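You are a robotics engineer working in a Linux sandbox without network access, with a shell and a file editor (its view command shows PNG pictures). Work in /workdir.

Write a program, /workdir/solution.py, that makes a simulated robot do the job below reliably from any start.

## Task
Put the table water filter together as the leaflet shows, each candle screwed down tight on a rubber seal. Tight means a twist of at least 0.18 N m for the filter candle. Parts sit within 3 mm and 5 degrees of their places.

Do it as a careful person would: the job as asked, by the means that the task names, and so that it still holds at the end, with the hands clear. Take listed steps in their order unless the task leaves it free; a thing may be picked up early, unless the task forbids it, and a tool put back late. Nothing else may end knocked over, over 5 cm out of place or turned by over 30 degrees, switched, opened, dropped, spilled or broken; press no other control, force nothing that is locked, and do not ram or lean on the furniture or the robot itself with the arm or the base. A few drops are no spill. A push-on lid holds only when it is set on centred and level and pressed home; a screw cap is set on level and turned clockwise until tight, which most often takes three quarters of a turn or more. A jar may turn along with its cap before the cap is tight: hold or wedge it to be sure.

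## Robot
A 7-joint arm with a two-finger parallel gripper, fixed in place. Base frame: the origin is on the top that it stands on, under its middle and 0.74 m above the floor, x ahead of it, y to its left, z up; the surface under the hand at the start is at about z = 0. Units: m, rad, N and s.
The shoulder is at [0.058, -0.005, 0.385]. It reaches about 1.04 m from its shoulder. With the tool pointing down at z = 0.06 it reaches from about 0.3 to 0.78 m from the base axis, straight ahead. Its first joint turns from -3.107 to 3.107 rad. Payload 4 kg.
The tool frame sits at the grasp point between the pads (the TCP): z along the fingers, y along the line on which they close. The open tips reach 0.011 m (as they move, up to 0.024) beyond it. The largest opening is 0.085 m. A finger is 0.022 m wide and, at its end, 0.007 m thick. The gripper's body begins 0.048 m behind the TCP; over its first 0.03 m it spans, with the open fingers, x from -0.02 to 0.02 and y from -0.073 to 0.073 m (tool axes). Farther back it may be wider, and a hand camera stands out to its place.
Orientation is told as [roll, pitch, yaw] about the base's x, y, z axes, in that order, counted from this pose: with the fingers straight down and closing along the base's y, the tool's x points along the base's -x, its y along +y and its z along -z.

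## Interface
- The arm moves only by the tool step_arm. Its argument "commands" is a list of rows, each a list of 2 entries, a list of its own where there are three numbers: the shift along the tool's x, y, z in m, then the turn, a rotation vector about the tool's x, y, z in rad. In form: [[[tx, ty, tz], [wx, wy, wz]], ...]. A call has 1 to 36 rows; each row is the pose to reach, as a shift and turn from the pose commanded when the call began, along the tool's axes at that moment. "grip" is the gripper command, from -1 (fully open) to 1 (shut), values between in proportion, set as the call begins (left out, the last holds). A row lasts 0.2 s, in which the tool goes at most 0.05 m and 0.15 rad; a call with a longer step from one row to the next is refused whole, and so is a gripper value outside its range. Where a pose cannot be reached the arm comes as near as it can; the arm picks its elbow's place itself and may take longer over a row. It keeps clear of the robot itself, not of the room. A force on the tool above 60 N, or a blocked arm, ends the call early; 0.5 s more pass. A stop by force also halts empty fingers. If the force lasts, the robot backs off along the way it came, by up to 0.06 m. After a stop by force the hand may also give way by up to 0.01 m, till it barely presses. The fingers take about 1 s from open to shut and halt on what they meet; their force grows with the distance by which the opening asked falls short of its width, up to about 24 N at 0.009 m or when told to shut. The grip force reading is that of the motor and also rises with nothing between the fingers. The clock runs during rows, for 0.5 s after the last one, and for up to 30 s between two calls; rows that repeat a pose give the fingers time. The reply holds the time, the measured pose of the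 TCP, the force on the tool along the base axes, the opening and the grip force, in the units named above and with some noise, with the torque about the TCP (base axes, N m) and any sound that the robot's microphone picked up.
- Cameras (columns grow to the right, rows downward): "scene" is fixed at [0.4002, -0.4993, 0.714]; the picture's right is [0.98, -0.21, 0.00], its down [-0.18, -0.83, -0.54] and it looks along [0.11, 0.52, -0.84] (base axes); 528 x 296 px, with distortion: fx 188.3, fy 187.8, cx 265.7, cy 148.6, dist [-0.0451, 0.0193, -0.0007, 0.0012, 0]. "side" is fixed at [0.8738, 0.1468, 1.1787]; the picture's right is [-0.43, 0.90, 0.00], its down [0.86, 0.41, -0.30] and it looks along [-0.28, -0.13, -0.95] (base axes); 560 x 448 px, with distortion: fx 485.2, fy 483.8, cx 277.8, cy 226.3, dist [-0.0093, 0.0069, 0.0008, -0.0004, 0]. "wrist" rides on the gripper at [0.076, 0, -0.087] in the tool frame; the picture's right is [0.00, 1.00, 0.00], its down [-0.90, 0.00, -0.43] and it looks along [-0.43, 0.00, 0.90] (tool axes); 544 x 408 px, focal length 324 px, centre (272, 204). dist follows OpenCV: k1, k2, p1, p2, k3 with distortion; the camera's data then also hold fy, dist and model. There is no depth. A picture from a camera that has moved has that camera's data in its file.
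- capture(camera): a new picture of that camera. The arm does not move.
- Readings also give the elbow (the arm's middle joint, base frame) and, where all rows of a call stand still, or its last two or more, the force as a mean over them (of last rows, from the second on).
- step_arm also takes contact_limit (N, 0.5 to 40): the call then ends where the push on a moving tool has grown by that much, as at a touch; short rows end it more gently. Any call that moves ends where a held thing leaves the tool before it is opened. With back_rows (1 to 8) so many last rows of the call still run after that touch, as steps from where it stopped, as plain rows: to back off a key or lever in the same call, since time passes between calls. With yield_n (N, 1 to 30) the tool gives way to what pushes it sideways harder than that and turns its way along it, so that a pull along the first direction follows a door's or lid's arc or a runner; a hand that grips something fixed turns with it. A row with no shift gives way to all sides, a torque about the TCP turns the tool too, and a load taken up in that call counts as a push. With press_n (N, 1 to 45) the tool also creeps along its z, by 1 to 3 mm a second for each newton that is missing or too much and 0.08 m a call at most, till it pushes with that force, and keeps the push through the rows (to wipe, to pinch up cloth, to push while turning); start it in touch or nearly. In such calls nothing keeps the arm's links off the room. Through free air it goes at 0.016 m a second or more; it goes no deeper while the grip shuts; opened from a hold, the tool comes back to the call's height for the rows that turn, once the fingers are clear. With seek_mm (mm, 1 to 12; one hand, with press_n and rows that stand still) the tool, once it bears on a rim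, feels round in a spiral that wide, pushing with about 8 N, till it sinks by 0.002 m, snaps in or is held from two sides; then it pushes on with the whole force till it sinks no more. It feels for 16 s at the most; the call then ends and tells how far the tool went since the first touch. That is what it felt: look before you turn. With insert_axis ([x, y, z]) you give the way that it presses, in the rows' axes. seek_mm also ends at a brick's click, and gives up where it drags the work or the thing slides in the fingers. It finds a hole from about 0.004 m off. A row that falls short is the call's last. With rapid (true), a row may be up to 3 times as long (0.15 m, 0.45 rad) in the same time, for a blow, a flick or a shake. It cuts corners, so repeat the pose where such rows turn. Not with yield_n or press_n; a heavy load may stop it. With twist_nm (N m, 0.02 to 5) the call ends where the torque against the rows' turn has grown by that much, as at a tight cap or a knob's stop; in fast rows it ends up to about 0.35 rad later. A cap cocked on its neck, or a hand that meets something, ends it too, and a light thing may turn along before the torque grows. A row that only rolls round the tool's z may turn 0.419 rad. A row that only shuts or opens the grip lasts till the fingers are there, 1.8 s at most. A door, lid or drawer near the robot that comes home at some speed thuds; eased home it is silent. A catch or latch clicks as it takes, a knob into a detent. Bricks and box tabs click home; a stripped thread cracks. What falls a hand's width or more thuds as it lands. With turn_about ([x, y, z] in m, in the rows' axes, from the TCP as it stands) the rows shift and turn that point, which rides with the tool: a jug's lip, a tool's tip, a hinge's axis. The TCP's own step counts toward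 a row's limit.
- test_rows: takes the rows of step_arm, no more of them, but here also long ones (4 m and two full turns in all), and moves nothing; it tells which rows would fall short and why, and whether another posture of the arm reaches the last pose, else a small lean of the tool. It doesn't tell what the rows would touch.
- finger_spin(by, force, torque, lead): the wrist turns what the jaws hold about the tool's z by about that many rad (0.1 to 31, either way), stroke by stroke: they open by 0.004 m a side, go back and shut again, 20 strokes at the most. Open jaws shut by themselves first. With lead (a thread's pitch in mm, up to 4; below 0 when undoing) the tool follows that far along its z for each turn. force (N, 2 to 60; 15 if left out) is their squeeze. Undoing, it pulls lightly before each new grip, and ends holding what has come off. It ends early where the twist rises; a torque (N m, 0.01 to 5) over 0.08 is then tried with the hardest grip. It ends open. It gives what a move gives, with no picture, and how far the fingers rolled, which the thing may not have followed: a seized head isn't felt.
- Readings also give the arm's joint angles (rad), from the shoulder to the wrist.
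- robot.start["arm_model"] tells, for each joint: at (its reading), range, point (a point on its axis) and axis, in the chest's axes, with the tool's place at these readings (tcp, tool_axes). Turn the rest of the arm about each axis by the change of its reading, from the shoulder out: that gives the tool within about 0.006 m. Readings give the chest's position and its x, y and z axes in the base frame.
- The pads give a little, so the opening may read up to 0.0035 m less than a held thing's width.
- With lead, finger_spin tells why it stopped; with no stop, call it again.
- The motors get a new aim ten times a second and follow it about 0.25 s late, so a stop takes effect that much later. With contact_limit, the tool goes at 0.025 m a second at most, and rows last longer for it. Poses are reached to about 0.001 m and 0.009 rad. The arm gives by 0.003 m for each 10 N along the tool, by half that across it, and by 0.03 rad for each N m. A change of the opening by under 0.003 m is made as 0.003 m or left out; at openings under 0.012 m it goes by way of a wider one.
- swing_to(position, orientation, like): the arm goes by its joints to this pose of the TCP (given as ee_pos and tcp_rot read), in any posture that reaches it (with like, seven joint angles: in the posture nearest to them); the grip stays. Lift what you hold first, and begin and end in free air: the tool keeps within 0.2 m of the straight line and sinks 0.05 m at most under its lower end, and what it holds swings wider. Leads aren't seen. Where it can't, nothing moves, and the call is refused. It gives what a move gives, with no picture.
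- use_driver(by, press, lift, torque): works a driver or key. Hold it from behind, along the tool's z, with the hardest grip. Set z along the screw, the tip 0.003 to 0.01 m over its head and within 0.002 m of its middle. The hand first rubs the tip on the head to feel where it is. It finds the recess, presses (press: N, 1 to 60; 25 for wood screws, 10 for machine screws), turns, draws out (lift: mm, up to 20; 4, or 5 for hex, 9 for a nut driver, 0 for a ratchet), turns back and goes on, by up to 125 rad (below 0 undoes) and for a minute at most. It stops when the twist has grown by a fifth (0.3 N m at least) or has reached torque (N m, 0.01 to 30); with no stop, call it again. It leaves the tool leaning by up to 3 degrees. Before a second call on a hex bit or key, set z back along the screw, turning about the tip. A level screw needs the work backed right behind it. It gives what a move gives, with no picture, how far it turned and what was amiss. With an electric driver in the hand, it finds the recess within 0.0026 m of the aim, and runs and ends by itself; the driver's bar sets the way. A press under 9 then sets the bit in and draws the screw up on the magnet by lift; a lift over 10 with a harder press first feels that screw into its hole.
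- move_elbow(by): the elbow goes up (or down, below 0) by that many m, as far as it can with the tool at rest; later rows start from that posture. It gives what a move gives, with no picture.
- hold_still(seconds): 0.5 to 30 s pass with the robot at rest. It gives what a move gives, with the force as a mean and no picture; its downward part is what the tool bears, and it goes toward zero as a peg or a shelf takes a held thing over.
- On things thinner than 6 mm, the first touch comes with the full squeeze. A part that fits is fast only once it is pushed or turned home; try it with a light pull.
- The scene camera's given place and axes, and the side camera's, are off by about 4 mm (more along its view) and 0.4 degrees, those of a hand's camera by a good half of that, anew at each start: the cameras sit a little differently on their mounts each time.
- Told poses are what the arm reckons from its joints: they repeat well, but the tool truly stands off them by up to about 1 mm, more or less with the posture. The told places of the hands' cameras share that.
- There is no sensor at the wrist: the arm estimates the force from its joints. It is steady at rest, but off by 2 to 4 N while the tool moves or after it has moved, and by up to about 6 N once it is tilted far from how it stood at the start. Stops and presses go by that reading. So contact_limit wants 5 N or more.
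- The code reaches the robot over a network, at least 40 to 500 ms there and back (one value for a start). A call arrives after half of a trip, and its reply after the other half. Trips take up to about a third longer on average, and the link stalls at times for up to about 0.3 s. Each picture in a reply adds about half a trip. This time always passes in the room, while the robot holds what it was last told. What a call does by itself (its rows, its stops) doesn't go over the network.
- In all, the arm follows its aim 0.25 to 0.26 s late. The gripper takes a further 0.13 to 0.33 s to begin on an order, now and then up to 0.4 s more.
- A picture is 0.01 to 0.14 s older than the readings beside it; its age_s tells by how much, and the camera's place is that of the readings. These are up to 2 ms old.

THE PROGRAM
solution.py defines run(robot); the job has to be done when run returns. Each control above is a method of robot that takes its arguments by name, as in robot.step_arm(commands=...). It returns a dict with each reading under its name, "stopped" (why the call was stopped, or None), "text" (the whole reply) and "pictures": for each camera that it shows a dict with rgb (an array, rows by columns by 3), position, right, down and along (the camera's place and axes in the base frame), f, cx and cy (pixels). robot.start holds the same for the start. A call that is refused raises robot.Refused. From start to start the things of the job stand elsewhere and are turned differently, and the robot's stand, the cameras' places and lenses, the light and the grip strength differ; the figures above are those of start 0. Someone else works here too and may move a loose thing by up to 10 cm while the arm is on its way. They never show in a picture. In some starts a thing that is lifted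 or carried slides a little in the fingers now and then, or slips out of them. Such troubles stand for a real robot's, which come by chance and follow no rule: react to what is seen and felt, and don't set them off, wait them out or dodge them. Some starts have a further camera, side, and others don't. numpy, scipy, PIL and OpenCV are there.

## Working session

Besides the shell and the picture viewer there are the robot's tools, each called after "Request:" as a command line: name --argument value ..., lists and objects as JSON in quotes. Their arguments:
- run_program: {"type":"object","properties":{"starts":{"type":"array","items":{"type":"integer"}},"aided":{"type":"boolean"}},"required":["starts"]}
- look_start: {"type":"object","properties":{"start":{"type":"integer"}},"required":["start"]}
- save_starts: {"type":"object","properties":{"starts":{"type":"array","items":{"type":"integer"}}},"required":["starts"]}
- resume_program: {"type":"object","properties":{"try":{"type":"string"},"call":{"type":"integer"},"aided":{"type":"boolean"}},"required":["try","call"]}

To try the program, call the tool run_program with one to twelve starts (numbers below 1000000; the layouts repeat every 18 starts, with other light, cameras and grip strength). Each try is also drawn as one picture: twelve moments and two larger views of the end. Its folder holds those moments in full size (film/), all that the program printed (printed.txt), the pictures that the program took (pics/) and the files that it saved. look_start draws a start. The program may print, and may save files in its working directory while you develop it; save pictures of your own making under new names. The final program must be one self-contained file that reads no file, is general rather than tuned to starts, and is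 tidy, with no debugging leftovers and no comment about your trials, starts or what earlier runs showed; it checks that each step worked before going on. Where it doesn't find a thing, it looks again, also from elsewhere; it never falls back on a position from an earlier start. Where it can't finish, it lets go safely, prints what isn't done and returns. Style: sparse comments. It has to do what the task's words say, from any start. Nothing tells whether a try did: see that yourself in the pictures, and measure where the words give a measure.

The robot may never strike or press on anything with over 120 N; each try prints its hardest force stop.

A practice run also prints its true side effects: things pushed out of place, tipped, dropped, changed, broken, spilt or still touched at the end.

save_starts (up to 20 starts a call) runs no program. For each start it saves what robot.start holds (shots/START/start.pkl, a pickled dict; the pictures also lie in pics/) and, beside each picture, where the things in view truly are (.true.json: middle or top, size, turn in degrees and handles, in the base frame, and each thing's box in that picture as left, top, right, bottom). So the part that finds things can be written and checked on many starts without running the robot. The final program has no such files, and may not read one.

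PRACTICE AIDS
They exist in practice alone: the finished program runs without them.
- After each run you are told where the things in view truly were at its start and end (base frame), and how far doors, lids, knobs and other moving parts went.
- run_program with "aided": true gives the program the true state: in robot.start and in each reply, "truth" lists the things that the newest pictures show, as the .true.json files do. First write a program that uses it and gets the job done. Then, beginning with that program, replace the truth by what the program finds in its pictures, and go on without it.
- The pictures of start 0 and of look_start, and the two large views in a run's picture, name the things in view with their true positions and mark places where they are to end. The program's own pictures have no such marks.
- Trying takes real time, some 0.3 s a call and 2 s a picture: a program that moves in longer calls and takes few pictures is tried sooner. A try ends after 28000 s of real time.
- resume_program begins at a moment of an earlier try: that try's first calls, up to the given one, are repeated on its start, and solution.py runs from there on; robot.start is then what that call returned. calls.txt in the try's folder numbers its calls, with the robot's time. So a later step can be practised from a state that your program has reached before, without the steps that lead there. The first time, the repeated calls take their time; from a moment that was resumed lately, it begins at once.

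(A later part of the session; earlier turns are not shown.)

Request:
run_program --starts '[18,20,22,26]' --aided true

```text
start 18: the program ran to its end; ended at 723 s after 413 calls; force stops 0; side effects: none; picture: runs/017_start18/film.png
truly, at the start (base frame, m): rubber seal middle [0.715, -0.12, 0.004], turned -175.0 degrees; rubber seal middle [0.465, 0.146, 0.004], turned -98.0 degrees; rubber seal middle [0.422, 0.269, 0.004], turned -129.0 degrees; filter drum middle [0.259, 0.059, 0.061], turned -47.0 degrees; silt strainer middle [0.539, -0.342, 0.011], turned 48.0 degrees; filter lid middle [0.181, 0.394, 0.017], turned -31.0 degrees; filter candle middle [0.413, -0.22, 0.023], turned -37.0 degrees; filter candle middle [0.6, 0.114, 0.023], turned 17.0 degrees; filter candle middle [0.78, -0.281, 0.023], turned -15.0 degrees; filter crock middle [0.482, -0.041, 0.06], turned 135.0 degrees
truly, at the end (base frame, m): rubber seal middle [0.457, -0.013, 0.104], turned -160.0 degrees; rubber seal middle [0.512, -0.07, 0.104], turned -116.0 degrees; rubber seal middle [0.435, -0.09, 0.104], turned -145.0 degrees; filter drum middle [0.467, -0.057, 0.161], turned -46.0 degrees; silt strainer middle [0.467, -0.058, 0.215], turned 135.0 degrees; filter lid middle [0.467, -0.057, 0.235], turned -106.0 degrees; filter candle middle [0.512, -0.07, 0.152], turned 6.0 degrees; filter candle middle [0.434, -0.09, 0.152], turned 18.0 degrees; filter candle middle [0.456, -0.013, 0.152], turned 11.0 degrees; filter crock middle [0.483, -0.042, 0.06], turned 134.0 degrees
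Setback: the drum is not in the hand
Setback: the drum lies oddly in the hand
The filter is put together.

start 20: the program ran to its end; ended at 659 s after 391 calls; force stops 0; side effects: none; picture: runs/017_start20/film.png
truly, at the start (base frame, m): rubber seal middle [0.506, 0.168, 0.004], turned 90.0 degrees; rubber seal middle [0.439, 0.339, 0.004], turned 119.0 degrees; rubber seal middle [0.378, 0.222, 0.004], turned -177.0 degrees; filter drum middle [0.221, 0.161, 0.061], turned 54.0 degrees; silt strainer middle [0.519, -0.248, 0.011], turned -111.0 degrees; filter lid middle [0.078, 0.373, 0.017], turned 144.0 degrees; filter candle middle [0.716, -0.031, 0.023], turned -58.0 degrees; filter candle middle [0.614, -0.089, 0.023], turned -2.0 degrees; filter candle middle [0.763, -0.192, 0.023], turned -19.0 degrees
truly, at the end (base frame, m): rubber seal middle [0.385, 0.058, 0.104], turned 60.0 degrees; rubber seal middle [0.364, -0.018, 0.104], turned 101.0 degrees; rubber seal middle [0.441, 0.002, 0.104], turned 151.0 degrees; filter drum middle [0.396, 0.014, 0.161], turned 68.0 degrees; silt strainer middle [0.397, 0.014, 0.215], turned -45.0 degrees; filter lid middle [0.397, 0.014, 0.235], turned 53.0 degrees; filter candle middle [0.44, 0.001, 0.152], turned 47.0 degrees; filter candle middle [0.363, -0.018, 0.152], turned 4.0 degrees; filter candle middle [0.384, 0.058, 0.152], turned 39.0 degrees; filter crock middle [0.411, 0.029, 0.06], turned 134.0 degrees
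Setback: the seal stopped 0 mm short of its seat
Setback: it found no way there; nothing moved
The filter is put together.

start 22: the program ran to its end; ended at 470 s after 260 calls; force stops 6, the hardest at 88 N; side effects: none; picture: runs/017_start22/film.png
truly, at the start (base frame, m): rubber seal middle [0.348, -0.136, 0.004], turned -57.0 degrees; rubber seal middle [0.58, 0.239, 0.004], turned 35.0 degrees; rubber seal middle [0.348, 0.153, 0.004], turned 99.0 degrees; filter drum middle [0.303, 0.006, 0.061], turned 50.0 degrees; silt strainer middle [0.782, -0.337, 0.011], turned -30.0 degrees; filter lid middle [0.279, 0.335, 0.017], turned -113.0 degrees; filter candle middle [0.471, 0.1, 0.023], turned 40.0 degrees; filter candle middle [0.808, -0.098, 0.023], turned -136.0 degrees; filter candle middle [0.661, 0.103, 0.023], turned -170.0 degrees; filter crock middle [0.553, -0.041, 0.06], turned 135.0 degrees; filter leaflet middle [0.423, -0.439, 0.133], turned 139.0 degrees
truly, at the end (base frame, m): rubber seal middle [0.526, -0.011, 0.104], turned -28.0 degrees; rubber seal middle [0.505, -0.089, 0.104], turned -26.0 degrees; rubber seal middle [0.582, -0.069, 0.104], turned 69.0 degrees; filter drum middle [0.303, 0.006, 0.061], turned 50.0 degrees; silt strainer middle [0.782, -0.337, 0.011], turned -30.0 degrees; filter lid middle [0.279, 0.335, 0.017], turned -113.0 degrees; filter candle middle [0.471, 0.1, 0.023], turned 40.0 degrees; filter candle middle [0.525, -0.012, 0.152], turned 126.0 degrees; filter candle middle [0.504, -0.089, 0.152], turned 155.0 degrees; filter crock middle [0.552, -0.041, 0.06], turned 135.0 degrees
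Setback: stopped in row 3: the force on the tool passed its limit at 76 N (the readings are from after the stop); the commanded pose is now the measured one
Setback: stopped in row 3: the force on the tool passed its limit at 88 N (the readings are from after the stop); the commanded pose is now the measured one
Setback: stopped in row 3: the force on the tool passed its limit at 79 N (the readings are from after the stop); the commanded pose is now the measured one
Setback: stopped in row 3: the force on the tool passed its limit at 77 N (the readings are from after the stop); the commanded pose is now the measured one
Setback: stopped in row 3: the force on the tool passed its limit at 84 N (the readings are from after the stop); the commanded pose is now the measured one
Setback: stopped in row 3: the force on the tool passed its limit at 85 N (the readings are from after the stop); the commanded pose is now the measured one
Stopped: too many setbacks. Not fitted: candle (1), drum (1), strainer (1), lid (1).

start 26: the program ran to its end; ended at 847 s after 468 calls; force stops 0; side effects: none; picture: runs/017_start26/film.png
truly, at the start (base frame, m): rubber seal middle [0.475, 0.324, 0.004], turned 0.0 degrees; rubber seal middle [0.335, -0.11, 0.004], turned 153.0 degrees; rubber seal middle [0.345, 0.246, 0.004], turned -31.0 degrees; filter drum middle [0.274, 0.093, 0.061], turned -140.0 degrees; silt strainer middle [0.594, -0.303, 0.011], turned -140.0 degrees; filter lid middle [0.227, 0.377, 0.017], turned 6.0 degrees; filter candle middle [0.767, -0.05, 0.023], turned 41.0 degrees; filter candle middle [0.669, -0.159, 0.023], turned -98.0 degrees; filter candle middle [0.808, -0.239, 0.023], turned 114.0 degrees; filter crock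 middle [0.482, -0.041, 0.06], turned 135.0 degrees
truly, at the end (base frame, m): rubber seal middle [0.435, -0.089, 0.104], turned -16.0 degrees; rubber seal middle [0.512, -0.069, 0.104], turned -107.0 degrees; rubber seal middle [0.456, -0.013, 0.104], turned -46.0 degrees; filter drum middle [0.467, -0.057, 0.161], turned -109.0 degrees; silt strainer middle [0.468, -0.057, 0.215], turned -46.0 degrees; filter lid middle [0.468, -0.057, 0.235], turned -69.0 degrees; filter candle middle [0.455, -0.012, 0.152], turned 19.0 degrees; filter candle middle [0.434, -0.089, 0.152], turned 1.0 degrees; filter candle middle [0.512, -0.069, 0.152], turned 146.0 degrees; filter crock middle [0.482, -0.042, 0.06], turned 135.0 degrees
Setback: the seal lies oddly in the hand
Setback: the seal lies oddly in the hand
Setback: the seal stopped 1 mm short of its seat
Setback: the candle is not in the hand
The filter is put together.
```

```bash
cd /workdir; tail -75 runs/017_start22/log.txt | cut -c1-260
```

```text
198 picture 62 look<check_hold<land
in hand candle 0.9523809523809523 [ 0.1 -0.3  0.4] [ 0.  -0.6  0. ]
199 t344/324 step_arm<land<fit_candle n3 p[0.5237 -0.0121 0.2231] q[-0.02 0.57 0.02 1.71 -0.01 0.86 -0.09] F[-0.6 -0.5 -1.7] Tz0.12 w0.0459 g37.6 
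200 picture 63 look<check_hold<land
in hand candle 1.0 [-0.3 -0.  -0.3] [-0.   0.5  0. ]
201 t345/325 step_arm<land<fit_candle n1 p[0.5262 -0.0121 0.2036] q[-0.02 0.61 0.02 1.73 -0.01 0.81 -0.08] F[-1.0 -0.7 -1.8] Tz0.1 w0.0459 g37.7 
202 t347/327 step_arm<land<fit_candle n5 p[0.5248 -0.012 0.189] q[-0.02 0.63 0.02 1.74 -0.02 0.77 -0.08] F[-0.1 -0.9 1.3] Tz0.16 w0.0459 g38.2 stopped in row 5: the force on the tool changed by as much as was asked; the commanded pose now lies on the row's lin
landed candle 0.11453747357716712
203 t352/335 step_arm<roll<screw_down n20 p[0.526 -0.012 0.1882] q[0.48 0.74 0.81 1.77 -0.67 0.92 -2.43] F[3.8 -0.7 -0.8] Tz0.24 w0.0459 g37.6 
204 t353/337 step_arm<grip<screw_down n1 p[0.5249 -0.0115 0.1883] q[0.48 0.74 0.81 1.77 -0.66 0.92 -2.43] F[0.3 -1.1 -0.8] Tz0.13 w0.0577 g0.2 
205 t357/339 step_arm<roll<screw_down n20 p[0.5254 -0.0114 0.1878] q[-0.03 0.63 0.0 1.75 0.0 0.76 -0.02] F[0.6 -1.3 0.3] Tz0.13 w0.0577 g0.1 
206 t362/342 step_arm<roll<screw_down n21 p[0.5252 -0.0111 0.1883] q[-0.52 0.8 -0.81 1.73 0.7 0.93 2.4] F[-0.3 -1.2 -0.7] Tz-0.05 w0.0577 g0.0 
207 t364/345 step_arm<grip<screw_down n1 p[0.525 -0.0119 0.1886] q[-0.52 0.8 -0.8 1.73 0.7 0.93 2.4] F[-0.5 -1.0 -0.5] Tz-0.06 w0.044 g38.5 
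208 t371/358 step_arm<roll<screw_down n20 p[0.5256 -0.012 0.1877] q[-0.04 0.63 -0.03 1.75 0.03 0.76 0.07] F[0.1 -2.6 -0.2] Tz0.1 w0.044 g37.8 stopped in row 20: the torque grew by the amount asked; the commanded pose is now the measured one
209 t372/360 step_arm<tighten<screw_down n2 p[0.5256 -0.012 0.1877] q[-0.04 0.63 -0.02 1.75 0.02 0.76 0.05] F[0.1 -0.9 0.2] Tz0.14 w0.044 g38.2 
210 t373/362 step_arm<tighten<screw_down n2 p[0.5256 -0.012 0.1877] q[-0.04 0.63 -0.01 1.75 0.01 0.76 0.02] F[0.4 0.5 -0.7] Tz0.1 w0.044 g38.6 
211 t374/364 step_arm<tighten<screw_down n2 p[0.5256 -0.012 0.1877] q[-0.03 0.63 0.0 1.75 0.0 0.76 -0.01] F[-0.6 -0.5 -0.6] Tz0.11 w0.044 g37.8 
212 t375/365 step_arm<tighten<screw_down n2 p[0.5256 -0.012 0.1877] q[-0.02 0.63 0.01 1.75 -0.0 0.76 -0.04] F[0.5 -0.4 -0.5] Tz0.14 w0.044 g38.5 
213 t376/367 step_arm<tighten<screw_down n2 p[0.5256 -0.012 0.1876] q[-0.01 0.63 0.02 1.75 -0.01 0.76 -0.06] F[-0.3 -0.1 0.1] Tz0.07 w0.044 g38.2 
214 t381/375 step_arm<roll<screw_down n20 p[0.525 -0.012 0.1869] q[0.49 0.75 0.83 1.78 -0.69 0.92 -2.47] F[-0.3 -1.3 0.5] Tz0.05 w0.044 g38.2 
215 t382/376 step_arm<grip<screw_down n1 p[0.525 -0.012 0.1868] q[0.49 0.75 0.83 1.78 -0.69 0.92 -2.47] F[-0.5 -1.6 0.5] Tz0.03 w0.0583 g0.0 
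216 t387/379 step_arm<roll<screw_down n20 p[0.526 -0.0123 0.1867] q[-0.01 0.63 0.02 1.75 -0.02 0.75 -0.06] F[-0.6 -0.7 -0.1] Tz0.03 w0.058 g0.1 
217 t392/382 step_arm<roll<screw_down n20 p[0.5249 -0.0124 0.1868] q[-0.5 0.77 -0.75 1.74 0.66 0.9 2.24] F[-0.5 0.0 -1.3] Tz0.03 w0.058 g0.0 
218 t394/384 step_arm<grip<screw_down n1 p[0.5252 -0.012 0.1871] q[-0.49 0.77 -0.75 1.74 0.66 0.9 2.24] F[1.5 -1.5 -0.7] Tz0.01 w0.0459 g38.4 
219 t399/393 step_arm<roll<screw_down n20 p[0.5252 -0.012 0.1863] q[0.01 0.63 0.05 1.75 -0.04 0.76 -0.15] F[-0.4 -0.4 -0.5] Tz0.03 w0.0459 g38.4 
220 t404/402 step_arm<roll<screw_down n20 p[0.5253 -0.012 0.1855] q[0.51 0.77 0.86 1.78 -0.71 0.94 -2.56] F[0.0 0.0 1.0] Tz0.14 w0.0459 g38.1 
221 t405/404 step_arm<grip<screw_down n1 p[0.5253 -0.0119 0.1855] q[0.51 0.77 0.86 1.78 -0.71 0.93 -2.56] F[-0.1 -2.1 -0.6] Tz0.08 w0.058 g0.0 
222 t410/406 step_arm<roll<screw_down n20 p[0.5264 -0.0121 0.1856] q[0.01 0.63 0.05 1.75 -0.04 0.75 -0.14] F[0.7 0.0 0.2] Tz0.08 w0.058 g0.0 
223 t414/409 step_arm<roll<screw_down n20 p[0.5254 -0.0117 0.1848] q[-0.5 0.78 -0.75 1.74 0.66 0.89 2.24] F[0.2 -2.4 -0.1] Tz0.15 w0.058 g0.0 
224 t416/412 step_arm<grip<screw_down n1 p[0.5253 -0.012 0.1849] q[-0.5 0.78 -0.75 1.74 0.66 0.89 2.24] F[0.9 0.0 -0.7] Tz0.13 w0.045 g38.4 
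225 t421/422 step_arm<roll<screw_down n20 p[0.5255 -0.012 0.1839] q[0.0 0.64 0.05 1.76 -0.04 0.75 -0.13] F[-0.9 -1.4 -0.2] Tz0.17 w0.045 g38.1 
226 t426/434 step_arm<roll<screw_down n34 p[0.5255 -0.012 0.1836] q[0.18 0.65 0.32 1.76 -0.28 0.78 -0.91] F[-0.7 -0.9 -0.4] Tz-0.05 w0.045 g38.2 stopped in row 22: the torque grew by the amount asked; the commanded pose is now the measured one
227 t426/437 step_arm<tighten<screw_down n2 p[0.5255 -0.012 0.1836] q[0.19 0.65 0.33 1.76 -0.28 0.78 -0.92] F[-0.2 -1.1 0.3] Tz0.51 w0.045 g37.3 
228 t428/439 step_arm<tighten<screw_down n2 p[0.5255 -0.0119 0.1836] q[0.19 0.65 0.33 1.76 -0.29 0.78 -0.94] F[0.3 -1.0 0.1] Tz0.47 w0.045 g36.8 
turned 18.795360383111525
229 t429/441 step_arm<grip<let_go n1 p[0.5255 -0.0119 0.1836] q[0.2 0.65 0.34 1.76 -0.29 0.78 -0.96] F[-0.3 -0.5 -0.3] Tz-0.03 w0.066 g0.0 
230 t431/442 step_arm<rise<let_go n6 p[0.5252 -0.012 0.3241] q[0.24 0.45 0.4 1.57 -0.19 1.15 -1.04] F[-0.6 -0.9 -1.0] Tz0.03 w0.066 g0.1 
231 picture 64 look<confirm<fit_candle
confirm candle 0.9090909090909091 [-1.20344512e-05  4.85355531e-05  0.00000000e+00]
232 t432/444 step_arm<grip<travel n1 p[0.5252 -0.012 0.3236] q[0.24 0.45 0.4 1.57 -0.19 1.15 -1.04] F[-0.5 -0.9 -0.9] Tz0.02 w0.0849 g0.1 
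233 t436/446 swing_to<swing<travel n0 p[0.5369 -0.0566 0.3974] q[-0.12 0.42 0.01 1.35 -0.0 1.38 0.0] F[-0.3 -0.8 -0.6] Tz-0.01 w0.0849 g0.2 
234 picture 65 look<over_crock<search
235 picture 66 look<search<best_grasp
236 t438/448 step_arm<grip<travel n1 p[0.5369 -0.0567 0.3972] q[-0.12 0.42 0.01 1.35 -0.0 1.38 0.0] F[0.0 -0.8 -0.6] Tz-0.01 w0.066 g0.0 
237 t441/450 swing_to<swing<travel n0 p[0.5097 0.0556 0.1695] q[-0.18 1.04 0.02 1.25 -0.47 1.51 -0.5] F[1.3 -0.1 8.7] Tz0.05 w0.066 g0.9 
238 picture 67 look<pick<fetch
239 t443/453 step_arm<pick<fetch n3 p[0.4981 0.0757 0.1355] q[-0.14 1.06 0.01 1.32 -0.48 1.4 -0.49] F[-0.7 -0.1 -0.7] Tz-0.16 w0.066 g0.0 stops so far: 1 the hardest at 76 N | stopped in row 3: the force on the tool passed its limit at 76 N (the readings are f
Setback: stopped in row 3: the force on the tool passed its limit at 76 N (the readings are from after the stop); the commanded pose is now the measured one
240 t444/455 step_arm<get_clear<insist n5 p[0.5382 0.0314 0.2853] q[-0.2 0.95 0.02 1.02 -0.45 1.81 -0.62] F[-0.4 0.3 -0.1] Tz-0.01 w0.066 g0.2 stops so far: 1 the hardest at 76 N
241 t446/456 swing_to<swing<travel n0 p[0.5103 0.056 0.1694] q[-0.18 1.04 0.01 1.24 -0.46 1.52 -0.49] F[2.0 1.2 8.1] Tz0.22 w0.066 g0.3 stops so far: 1 the hardest at 76 N
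242 picture 68 look<pick<fetch
243 t448/460 step_arm<pick<fetch n3 p[0.5 0.0734 0.1367] q[-0.13 1.06 0.02 1.32 -0.47 1.4 -0.5] F[-0.2 0.5 -1.0] Tz0.03 w0.066 g0.2 stops so far: 2 the hardest at 88 N | stopped in row 3: the force on the tool passed its limit at 88 N (the readings are from af
Setback: stopped in row 3: the force on the tool passed its limit at 88 N (the readings are from after the stop); the commanded pose is now the measured one
244 t449/461 step_arm<get_clear<insist n4 p[0.5415 0.0307 0.2861] q[-0.19 0.95 0.03 1.01 -0.45 1.81 -0.62] F[-0.5 0.7 -1.7] Tz-0.08 w0.066 g0.0 stops so far: 2 the hardest at 88 N
245 t451/462 swing_to<swing<travel n0 p[0.5101 0.0551 0.17] q[-0.18 1.04 0.01 1.24 -0.46 1.52 -0.49] F[1.9 1.5 9.4] Tz0.22 w0.066 g0.2 stops so far: 2 the hardest at 88 N
246 picture 69 look<pick<fetch
247 t452/466 step_arm<pick<fetch n3 p[0.4998 0.0738 0.1359] q[-0.13 1.05 0.02 1.32 -0.47 1.39 -0.5] F[-0.5 0.2 -1.1] Tz0.05 w0.066 g0.1 stops so far: 3 the hardest at 88 N | stopped in row 3: the force on the tool passed its limit at 79 N (the readings are fro
Setback: stopped in row 3: the force on the tool passed its limit at 79 N (the readings are from after the stop); the commanded pose is now the measured one
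248 t454/467 step_arm<get_clear<insist n5 p[0.54 0.0311 0.2865] q[-0.19 0.94 0.02 1.01 -0.44 1.81 -0.61] F[-1.0 0.3 -1.7] Tz-0.11 w0.066 g0.0 stops so far: 3 the hardest at 88 N
249 t456/468 swing_to<swing<travel n0 p[0.51 0.055 0.1699] q[-0.18 1.04 0.01 1.24 -0.46 1.52 -0.49] F[2.3 1.9 8.1] Tz0.26 w0.066 g0.4 stops so far: 3 the hardest at 88 N
250 picture 70 look<pick<fetch
251 t458/472 step_arm<pick<fetch n3 p[0.5028 0.0755 0.126] q[-0.1 1.03 0.03 1.37 -0.46 1.3 -0.5] F[0.9 0.5 -1.1] Tz0.11 w0.066 g0.0 stops so far: 4 the hardest at 88 N | stopped in row 3: the force on the tool passed its limit at 77 N (the readings are from af
Setback: stopped in row 3: the force on the tool passed its limit at 77 N (the readings are from after the stop); the commanded pose is now the measured one
252 t460/473 step_arm<get_clear<insist n5 p[0.5421 0.0336 0.2857] q[-0.17 0.9 0.04 1.06 -0.43 1.74 -0.62] F[-0.5 0.8 -1.5] Tz0.01 w0.066 g0.0 stops so far: 4 the hardest at 88 N
253 t461/474 swing_to<swing<travel n0 p[0.51 0.0555 0.1697] q[-0.18 1.04 0.01 1.24 -0.46 1.52 -0.49] F[1.0 -0.3 8.4] Tz0.08 w0.066 g0.8 stops so far: 4 the hardest at 88 N
254 picture 71 look<pick<fetch
255 t463/477 step_arm<pick<fetch n3 p[0.5 0.074 0.1363] q[-0.14 1.05 0.01 1.32 -0.47 1.39 -0.49] F[-0.8 -0.5 -1.8] Tz-0.15 w0.066 g0.0 stops so far: 5 the hardest at 88 N | stopped in row 3: the force on the tool passed its limit at 84 N (the readings are from
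Setback: stopped in row 3: the force on the tool passed its limit at 84 N (the readings are from after the stop); the commanded pose is now the measured one
256 t464/478 step_arm<get_clear<insist n4 p[0.5405 0.0306 0.2859] q[-0.2 0.94 0.02 1.02 -0.45 1.8 -0.62] F[-0.5 1.6 -1.5] Tz0.04 w0.066 g0.1 stops so far: 5 the hardest at 88 N
257 t466/479 swing_to<swing<travel n0 p[0.5096 0.0559 0.1691] q[-0.18 1.04 0.01 1.25 -0.46 1.51 -0.49] F[1.8 1.7 9.3] Tz0.26 w0.066 g0.3 stops so far: 5 the hardest at 88 N
258 picture 72 look<pick<fetch
259 t468/483 step_arm<pick<fetch n3 p[0.5015 0.0756 0.1284] q[-0.11 1.03 0.02 1.36 -0.46 1.32 -0.5] F[-0.5 0.1 -1.3] Tz-0.05 w0.066 g0.0 stops so far: 6 the hardest at 88 N | stopped in row 3: the force on the tool passed its limit at 85 N (the readings are fr
Setback: stopped in row 3: the force on the tool passed its limit at 85 N (the readings are from after the stop); the commanded pose is now the measured one
260 t470/484 step_arm<get_clear<insist n5 p[0.5416 0.0318 0.2865] q[-0.18 0.91 0.03 1.05 -0.44 1.76 -0.62] F[-0.3 0.3 -1.3] Tz-0.04 w0.066 g0.1 stops so far: 6 the hardest at 88 N
Stopped: too many setbacks. Not fitted: candle (1), drum (1), strainer (1), lid (1).
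```

View /workdir/runs/017_start22/film.png

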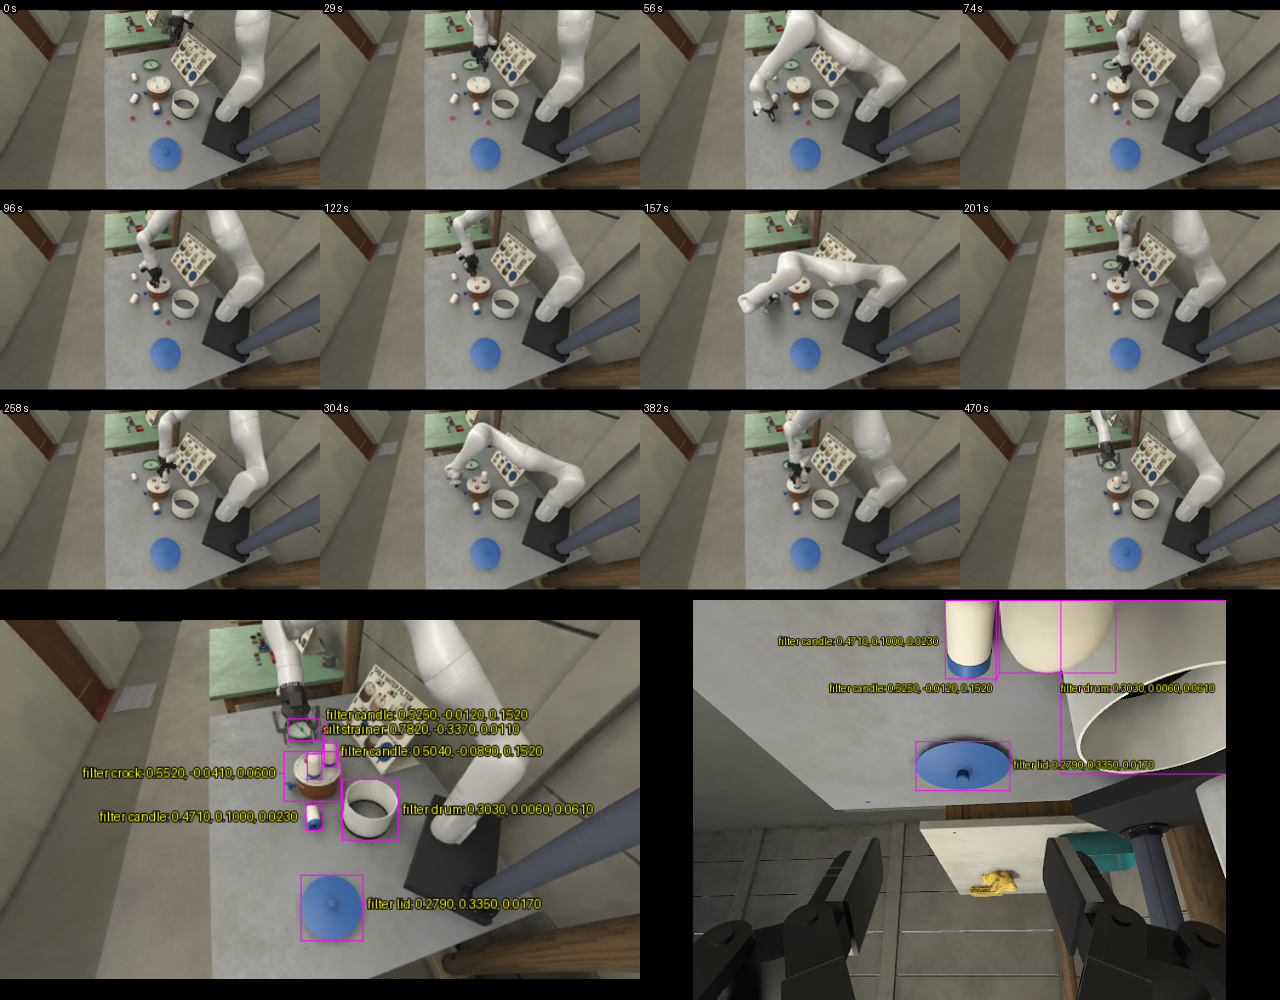

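```bash
cd /workdir; for s in 18 20 26; do echo "=== $s"; grep -n -B12 -A6 Setback runs/017_start$s/log.txt | cut -c1-250; done
```

```text
=== 18
376-324 t607/676 swing_to<swing<travel n0 p[0.2817 0.1366 0.2591] q[0.3 0.32 -0.03 2.09 -0.2 1.03 -0.44] F[-0.5 1.1 1.9] Tz0.0 w0.03 g0.1 
377-325 picture 85 look<pick<fetch
378-326 t609/678 step_arm<pick<fetch n3 p[0.2827 0.1365 0.1588] q[0.29 0.57 -0.05 2.18 -0.25 0.71 -0.35] F[-1.0 0.7 1.5] Tz-0.01 w0.03 g0.0 
379-327 picture 86 look<pick<fetch
380-328 t612/680 step_arm<pick<fetch n10 p[0.2841 0.1355 0.119] q[0.27 0.68 -0.06 2.2 -0.27 0.58 -0.32] F[-0.6 1.0 0.4] Tz0.1 w0.03 g0.1 
381-329 picture 87 look<pick<fetch
382-bottom drum 0.48072712721868127 [0.1 0.3 0. ]
383-330 t613/681 step_arm<grip<pick n1 p[0.2843 0.1358 0.1191] q[0.26 0.68 -0.07 2.2 -0.28 0.57 -0.31] F[-0.3 1.6 0.3] Tz0.14 w0.0041 g39.2 
384-331 t615/683 step_arm<rise<pick n6 p[0.2841 0.1368 0.2518] q[0.31 0.34 -0.03 2.09 -0.21 1.01 -0.44] F[-1.4 1.8 0.8] Tz0.0 w0.0 g31.9 stopped in row 6: the held thing left the tool; the commanded pose is now the measured one
385-332 picture 88 look<check_hold<rise
386-333 t616/684 step_arm<grip<check_hold n1 p[0.2841 0.1366 0.2516] q[0.3 0.34 -0.03 2.09 -0.21 1.01 -0.44] F[-1.7 2.0 0.1] Tz-0.04 w0.03 g0.0 
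387-334 picture 89 look<check_hold<rise
388:Setback: the drum is not in the hand
389-335 t618/686 swing_to<swing<travel n0 p[0.3043 0.1399 0.2585] q[0.39 0.24 0.02 2.15 -0.18 0.88 -0.7] F[-0.8 1.0 -0.4] Tz-0.22 w0.03 g0.0 
390-336 picture 90 look<pick<fetch
391-337 t620/688 step_arm<pick<fetch n3 p[0.3035 0.1408 0.1575] q[0.36 0.5 -0.02 2.27 -0.25 0.5 -0.62] F[-1.3 1.7 0.2] Tz0.19 w0.03 g0.2 
392-338 picture 91 look<pick<fetch
393-339 t623/690 step_arm<pick<fetch n10 p[0.3038 0.1411 0.1188] q[0.34 0.61 -0.05 2.3 -0.28 0.36 -0.58] F[-0.3 0.9 0.9] Tz0.11 w0.03 g0.0 
394-340 picture 92 look<pick<fetch
395-bottom drum 0.6439740920656951 [ 0.1 -0.4  0. ]
396-341 t625/692 step_arm<grip<pick n1 p[0.3037 0.1411 0.1188] q[0.33 0.61 -0.06 2.3 -0.28 0.35 -0.58] F[-0.6 0.3 0.5] Tz0.19 w0.0035 g39.2 
397-342 t627/695 step_arm<rise<pick n6 p[0.304 0.1406 0.2582] q[0.4 0.24 0.03 2.16 -0.18 0.87 -0.71] F[-0.6 1.4 -2.4] Tz-0.09 w0.0035 g39.1 
398-343 picture 93 look<check_hold<pick
399:Setback: the drum lies oddly in the hand
400-344 t630/698 swing_to<swing<travel n0 p[0.3363 0.2374 0.2594] q[0.65 0.43 -0.02 1.85 -0.06 1.03 -0.31] F[-0.3 1.2 -2.3] Tz-0.2 w0.0035 g38.6 
401-345 picture 94 look<check_hold<set_down
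402-346 t632/700 step_arm<set_down<insist n4 p[0.3357 0.237 0.1389] q[0.63 0.66 -0.03 1.96 -0.07 0.68 -0.28] F[-0.8 1.6 -2.1] Tz-0.12 w0.0035 g39.0 
403-347 t634/702 step_arm<set_down<insist n7 p[0.3363 0.2381 0.125] q[0.63 0.7 -0.03 1.96 -0.07 0.65 -0.28] F[0.9 1.1 -0.9] Tz-0.09 w0.0035 g39.0 stopped in row 6: the force on the tool changed by as much as was asked; the commanded pose now lies on 
404-348 t635/703 step_arm<grip<let_go n1 p[0.3359 0.2372 0.1249] q[0.63 0.7 -0.03 1.96 -0.07 0.65 -0.28] F[0.2 1.2 0.0] Tz0.07 w0.03 g0.1 
405-349 t637/704 step_arm<rise<let_go n6 p[0.3353 0.2369 0.2651] q[0.63 0.42 -0.03 1.84 -0.06 1.05 -0.31] F[-0.9 1.6 -0.2] Tz-0.06 w0.03 g0.0 
=== 20
92- 79 picture 28 look<check_hold<pick
93-in hand seal 1.0 [ 0.5 -0.2  0.2] [0. 0. 0.]
94- 80 t117/101 swing_to<swing<travel n0 p[0.4409 0.0009 0.2185] q[0.01 0.43 0.01 2.0 -0.0 0.7 0.08] F[-3.1 -1.7 1.0] Tz-0.04 w0.0299 g6.6 
95- 81 picture 29 look<check_hold<land
96-in hand seal 0.8928571428571429 [-0.3  0.  -0.1] [-0.  -0.1  0. ]
97- 82 t118/102 step_arm<land<fit_seal n2 p[0.4407 0.0023 0.1767] q[0.0 0.52 0.0 2.04 -0.01 0.58 0.09] F[-2.6 -0.7 1.7] Tz0.0 w0.0299 g7.3 
98- 83 picture 30 look<check_hold<land
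99-in hand seal 0.8928571428571429 [ 0.3  0.  -0.1] [-0.  -0.1  0. ]
100- 84 t119/104 step_arm<land<fit_seal n1 p[0.441 0.0013 0.1552] q[0.01 0.56 0.01 2.07 -0.01 0.5 0.09] F[-1.7 -0.2 1.6] Tz0.09 w0.0299 g6.7 
101- 85 t121/106 step_arm<land<fit_seal n5 p[0.4416 0.0016 0.1445] q[0.01 0.59 0.01 2.08 -0.01 0.46 0.09] F[-1.7 0.1 2.2] Tz0.0 w0.0299 g6.5 stopped in row 5: the force on the tool changed by as much as was asked; the commanded pose now lies on the r
102-landed seal 0.11692814546946775
103- 86 t123/108 step_arm<rise<land n6 p[0.4411 0.0013 0.2855] q[0.01 0.31 0.01 1.92 -0.0 0.91 0.08] F[-1.6 0.0 1.2] Tz-0.09 w0.0299 g6.4 
104:Setback: the seal stopped 0 mm short of its seat
105- 87 t124/110 swing_to<swing<travel n0 p[0.4409 0.0018 0.2172] q[0.01 0.43 0.01 2.0 -0.0 0.7 0.08] F[-0.2 -0.5 1.7] Tz-0.09 w0.0299 g7.3 
106- 88 picture 31 look<check_hold<land
107-in hand seal 0.8947368421052632 [-0.3 -0.1 -0.1] [ 0.  -0.1  0. ]
108- 89 t125/111 step_arm<land<fit_seal n1 p[0.4414 0.0011 0.1777] q[0.0 0.52 0.0 2.05 -0.0 0.58 0.09] F[-2.6 -0.1 3.8] Tz-0.08 w0.0299 g6.4 
109- 90 picture 32 look<check_hold<land
110-in hand seal 0.8620689655172413 [-0.   0.3 -0.2] [ 0.  -0.1 -0. ]
--
439-370 picture 111 look<pick<fetch
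440-371 t638/707 step_arm<pick<fetch n3 p[0.0782 0.3733 0.0824] q[1.51 0.75 -0.01 2.11 0.03 0.29 -0.03] F[-3.0 1.4 1.3] Tz-0.06 w0.0504 g0.1 
441-372 picture 112 look<pick<fetch
442-373 t641/709 step_arm<pick<fetch n11 p[0.0775 0.3741 0.0421] q[1.52 0.86 -0.01 2.1 0.04 0.18 -0.03] F[-1.7 0.0 1.9] Tz-0.07 w0.0504 g0.2 
443-374 picture 113 look<pick<fetch
444-bottom lid 1.0 [0.  0.1 0. ]
445-375 t643/711 step_arm<grip<pick n1 p[0.0777 0.374 0.0427] q[1.52 0.85 -0.01 2.1 0.04 0.18 -0.03] F[-1.7 -0.4 1.1] Tz-0.09 w0.0253 g43.1 
446-376 t644/712 step_arm<rise<pick n6 p[0.0792 0.3739 0.1828] q[1.51 0.5 -0.01 2.06 0.01 0.59 0.0] F[-4.1 -1.4 0.2] Tz-0.17 w0.0253 g43.5 
447-377 picture 114 look<check_hold<pick
448-in hand lid 1.0 [ 0.4 -0.5  0.3] [ 0.1 -0.6 -0. ]
449-379 t646/714 swing_to<swing<swing n0 p[0.0801 0.3752 0.2113] q[1.5 0.44 -0.02 2.02 0.01 0.68 0.01] F[-4.8 -0.4 -1.6] Tz-0.16 w0.0253 g43.7 
450-381 t647/715 swing_to<swing<swing n0 p[0.0806 0.3745 0.2256] q[1.5 0.41 -0.02 2.01 0.01 0.72 0.01] F[-1.8 -0.6 1.1] Tz-0.24 w0.0253 g43.9 
451:Setback: it found no way there; nothing moved
452-383 t651/719 swing_to<swing<travel n0 p[0.3965 0.0135 0.3378] q[0.07 0.14 0.04 1.94 -0.0 1.05 -0.09] F[-4.2 0.8 -0.5] Tz-0.15 w0.0253 g44.0 
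453-384 picture 115 look<check_hold<land
454-in hand lid 0.9102564102564102 [-0.   0.4  0.1] [0.  0.6 0. ]
455-385 t652/720 step_arm<land<fit_on_top n1 p[0.3968 0.0137 0.2981] q[0.06 0.2 0.04 2.01 -0.01 0.92 -0.08] F[-2.0 -0.8 2.0] Tz-0.04 w0.0253 g43.9 
456-386 picture 116 look<check_hold<land
457-in hand lid 0.9225806451612903 [-0.2  0.2 -0. ] [-0.  -0.1  0. ]
=== 26
81-confirm seal 0.8846153846153846 [ 0.00042052 -0.00068624  0.        ]
82- 70 t118/99 step_arm<grip<travel n1 p[0.4547 -0.0113 0.2323] q[-0.05 0.43 -0.02 1.94 0.0 0.77 0.22] F[0.7 2.1 0.3] Tz0.0 w0.0456 g0.0 
83- 71 t121/101 swing_to<swing<travel n0 p[0.3293 -0.1436 0.1679] q[-0.76 0.55 0.03 2.14 -0.46 0.72 -0.54] F[1.2 -1.0 -0.2] Tz0.19 w0.0456 g0.0 
84- 72 picture 25 look<pick<fetch
85- 73 t123/103 step_arm<pick<fetch n3 p[0.334 -0.1208 0.0687] q[-0.8 0.83 -0.11 2.2 -0.61 0.38 -0.39] F[-0.4 0.1 -0.1] Tz0.17 w0.0456 g0.1 
86- 74 picture 26 look<pick<fetch
87- 75 t126/105 step_arm<pick<fetch n11 p[0.3347 -0.1135 0.0293] q[-0.82 0.95 -0.17 2.2 -0.65 0.24 -0.35] F[2.0 0.0 1.0] Tz0.24 w0.0456 g0.1 
88- 76 picture 27 look<pick<fetch
89-bottom seal 1.0 [-0.1  0.   0. ]
90- 77 t128/107 step_arm<grip<pick n1 p[0.3345 -0.1148 0.0327] q[-0.82 0.94 -0.16 2.2 -0.64 0.26 -0.35] F[0.5 -3.4 10.3] Tz0.12 w0.0276 g6.8 
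91- 78 t130/109 step_arm<rise<pick n6 p[0.3306 -0.1385 0.1692] q[-0.74 0.55 0.02 2.15 -0.46 0.71 -0.55] F[1.2 0.9 -0.7] Tz0.13 w0.0281 g0.1 
92- 79 picture 28 look<check_hold<pick
93:Setback: the seal lies oddly in the hand
94- 80 t132/110 step_arm<get_clear<insist n4 p[0.3276 -0.161 0.2984] q[-0.73 0.3 0.11 1.96 -0.32 1.14 -0.7] F[1.5 0.7 -0.2] Tz0.11 w0.0281 g0.0 
95- 81 t135/112 swing_to<swing<travel n0 p[0.517 -0.069 0.2222] q[-0.15 0.79 0.0 1.34 0.01 1.35 0.01] F[0.4 0.5 0.5] Tz0.04 w0.0281 g0.1 
96- 82 picture 29 look<check_hold<land
97:Setback: the seal lies oddly in the hand
98- 83 t136/113 step_arm<get_clear<insist n2 p[0.5307 -0.0705 0.2989] q[-0.15 0.74 0.0 1.18 0.0 1.56 0.01] F[-0.6 0.9 0.3] Tz0.04 w0.0281 g0.1 
99- 84 t138/115 swing_to<swing<travel n0 p[0.5088 0.1243 0.1717] q[0.24 0.87 -0.01 1.37 -0.03 1.24 -0.1] F[-0.2 0.5 -1.1] Tz0.04 w0.0281 g0.1 
100- 85 picture 30 look<check_hold<set_down
101- 86 t140/116 step_arm<set_down<insist n4 p[0.4898 0.1205 0.054] q[0.24 1.04 -0.01 1.46 -0.03 0.98 -0.09] F[1.1 -0.6 0.0] Tz-0.06 w0.0281 g0.0 
102- 87 t142/117 step_arm<set_down<insist n7 p[0.4851 0.1208 0.027] q[0.24 1.09 -0.01 1.47 -0.04 0.93 -0.09] F[-0.3 1.1 0.3] Tz0.19 w0.0281 g0.1 
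103- 88 t143/118 step_arm<grip<let_go n1 p[0.4851 0.1208 0.0272] q[0.24 1.09 -0.01 1.47 -0.04 0.93 -0.09] F[-0.4 1.1 0.3] Tz0.19 w0.046 g0.1 
--
128-112 picture 40 look<check_hold<pick
129-in hand seal 1.0 [ 0.5 -0.5 -0.2] [-0.  -0.1 -0. ]
130-113 t180/152 swing_to<swing<travel n0 p[0.5163 -0.0687 0.2185] q[-0.16 0.8 -0.02 1.34 0.02 1.36 0.02] F[0.6 0.6 -0.5] Tz0.05 w0.03 g8.9 
131-114 picture 41 look<check_hold<land
132-in hand seal 0.9444444444444444 [-0.2  0.4 -0. ] [-0.  -0.1  0. ]
133-115 t182/154 step_arm<land<fit_seal n1 p[0.516 -0.069 0.1782] q[-0.16 0.85 -0.02 1.38 0.02 1.25 0.01] F[0.6 -0.6 -0.8] Tz0.03 w0.0296 g8.0 
134-116 picture 42 look<check_hold<land
135-in hand seal 0.8679245283018868 [-0.6  0.   0.6] [-0.   0.2  0. ]
136-117 t183/155 step_arm<land<fit_seal n1 p[0.5171 -0.0689 0.158] q[-0.15 0.89 -0.01 1.38 0.02 1.23 0.01] F[0.7 1.2 1.1] Tz0.13 w0.0296 g8.0 
137-118 t184/158 step_arm<land<fit_seal n5 p[0.5168 -0.0685 0.1466] q[-0.15 0.91 -0.01 1.38 0.02 1.2 0.01] F[1.3 0.4 2.2] Tz0.26 w0.0296 g8.4 stopped in row 5: the force on the tool changed by as much as was asked; the commanded pose now lies on the 
138-landed seal 0.11763549791586692
139-119 t186/160 step_arm<rise<land n6 p[0.5157 -0.0686 0.2869] q[-0.15 0.72 -0.01 1.25 0.02 1.52 0.02] F[0.8 1.4 -1.3] Tz0.18 w0.0296 g8.4 
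140:Setback: the seal stopped 1 mm short of its seat
141-120 t188/162 swing_to<swing<travel n0 p[0.5165 -0.0686 0.2184] q[-0.15 0.8 -0.01 1.33 0.02 1.36 0.01] F[0.6 0.0 -0.1] Tz0.15 w0.0296 g8.6 
142-121 picture 43 look<check_hold<land
143-in hand seal 0.9259259259259259 [-0.   0.1  0.5] [ 0.   0.1 -0. ]
144-122 t189/164 step_arm<land<fit_seal n1 p[0.5173 -0.0683 0.1806] q[-0.15 0.85 -0.01 1.37 0.01 1.27 0.02] F[0.0 1.4 -2.0] Tz0.06 w0.0296 g9.0 
145-123 picture 44 look<check_hold<land
146-in hand seal 0.8214285714285714 [ 0.6 -0.   0.6] [0.  0.2 0. ]
--
191-162 picture 57 look<pick<fetch
192-163 t247/218 step_arm<pick<fetch n3 p[0.5534 0.1773 0.0804] q[-0.13 1.03 -0.08 1.86 -1.45 0.71 -0.37] F[4.5 1.5 -1.2] Tz0.57 w0.0664 g0.2 
193-164 picture 58 look<pick<fetch
194-165 t251/221 step_arm<pick<fetch n15 p[0.5586 0.1986 0.026] q[-0.11 1.16 -0.11 1.8 -1.56 0.67 -0.26] F[4.7 0.4 1.6] Tz0.81 w0.0664 g0.0 
195-166 picture 59 look<pick<fetch
196-bottom candle 0.8660714285714286 [0.6 1.6 0. ]
197-167 t253/223 step_arm<grip<pick n1 p[0.5586 0.1982 0.026] q[-0.11 1.16 -0.11 1.8 -1.56 0.67 -0.26] F[5.1 0.4 1.9] Tz0.82 w0.0456 g37.2 
198-168 t255/225 step_arm<rise<pick n6 p[0.5479 0.1607 0.1222] q[-0.16 0.92 -0.06 1.9 -1.37 0.75 -0.45] F[3.3 1.0 -0.6] Tz0.41 w0.0108 g0.8 stopped in row 5: the held thing left the tool; the commanded pose is now the measured one
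199-169 picture 60 look<check_hold<rise
200-170 t257/227 step_arm<grip<check_hold n1 p[0.5479 0.1608 0.1222] q[-0.16 0.92 -0.06 1.9 -1.37 0.75 -0.46] F[3.6 0.8 -0.5] Tz0.48 w0.0664 g0.0 
201-171 t258/227 step_arm<get_clear<check_hold n1 p[0.5435 0.1476 0.1542] q[-0.17 0.84 -0.03 1.92 -1.3 0.79 -0.53] F[2.8 0.6 -0.8] Tz0.35 w0.0664 g0.0 
202-172 picture 61 look<check_hold<rise
203:Setback: the candle is not in the hand
204-173 t260/229 swing_to<swing<travel n0 p[0.5409 0.1438 0.1654] q[-0.18 0.81 -0.02 1.93 -1.28 0.8 -0.55] F[4.5 0.1 -0.1] Tz0.5 w0.0664 g0.1 
205-174 picture 62 look<pick<fetch
206-175 t262/230 step_arm<pick<fetch n3 p[0.5514 0.1779 0.0809] q[-0.13 1.02 -0.08 1.88 -1.49 0.71 -0.34] F[6.0 -1.5 0.0] Tz0.88 w0.0664 g0.0 
207-176 picture 63 look<pick<fetch
208-177 t263/232 step_arm<pick<fetch n3 p[0.5407 0.1437 0.1666] q[-0.17 0.81 -0.01 1.94 -1.29 0.8 -0.56] F[4.1 2.4 -1.2] Tz0.42 w0.0664 g0.0 
209-178 picture 64 look<pick<fetch
```

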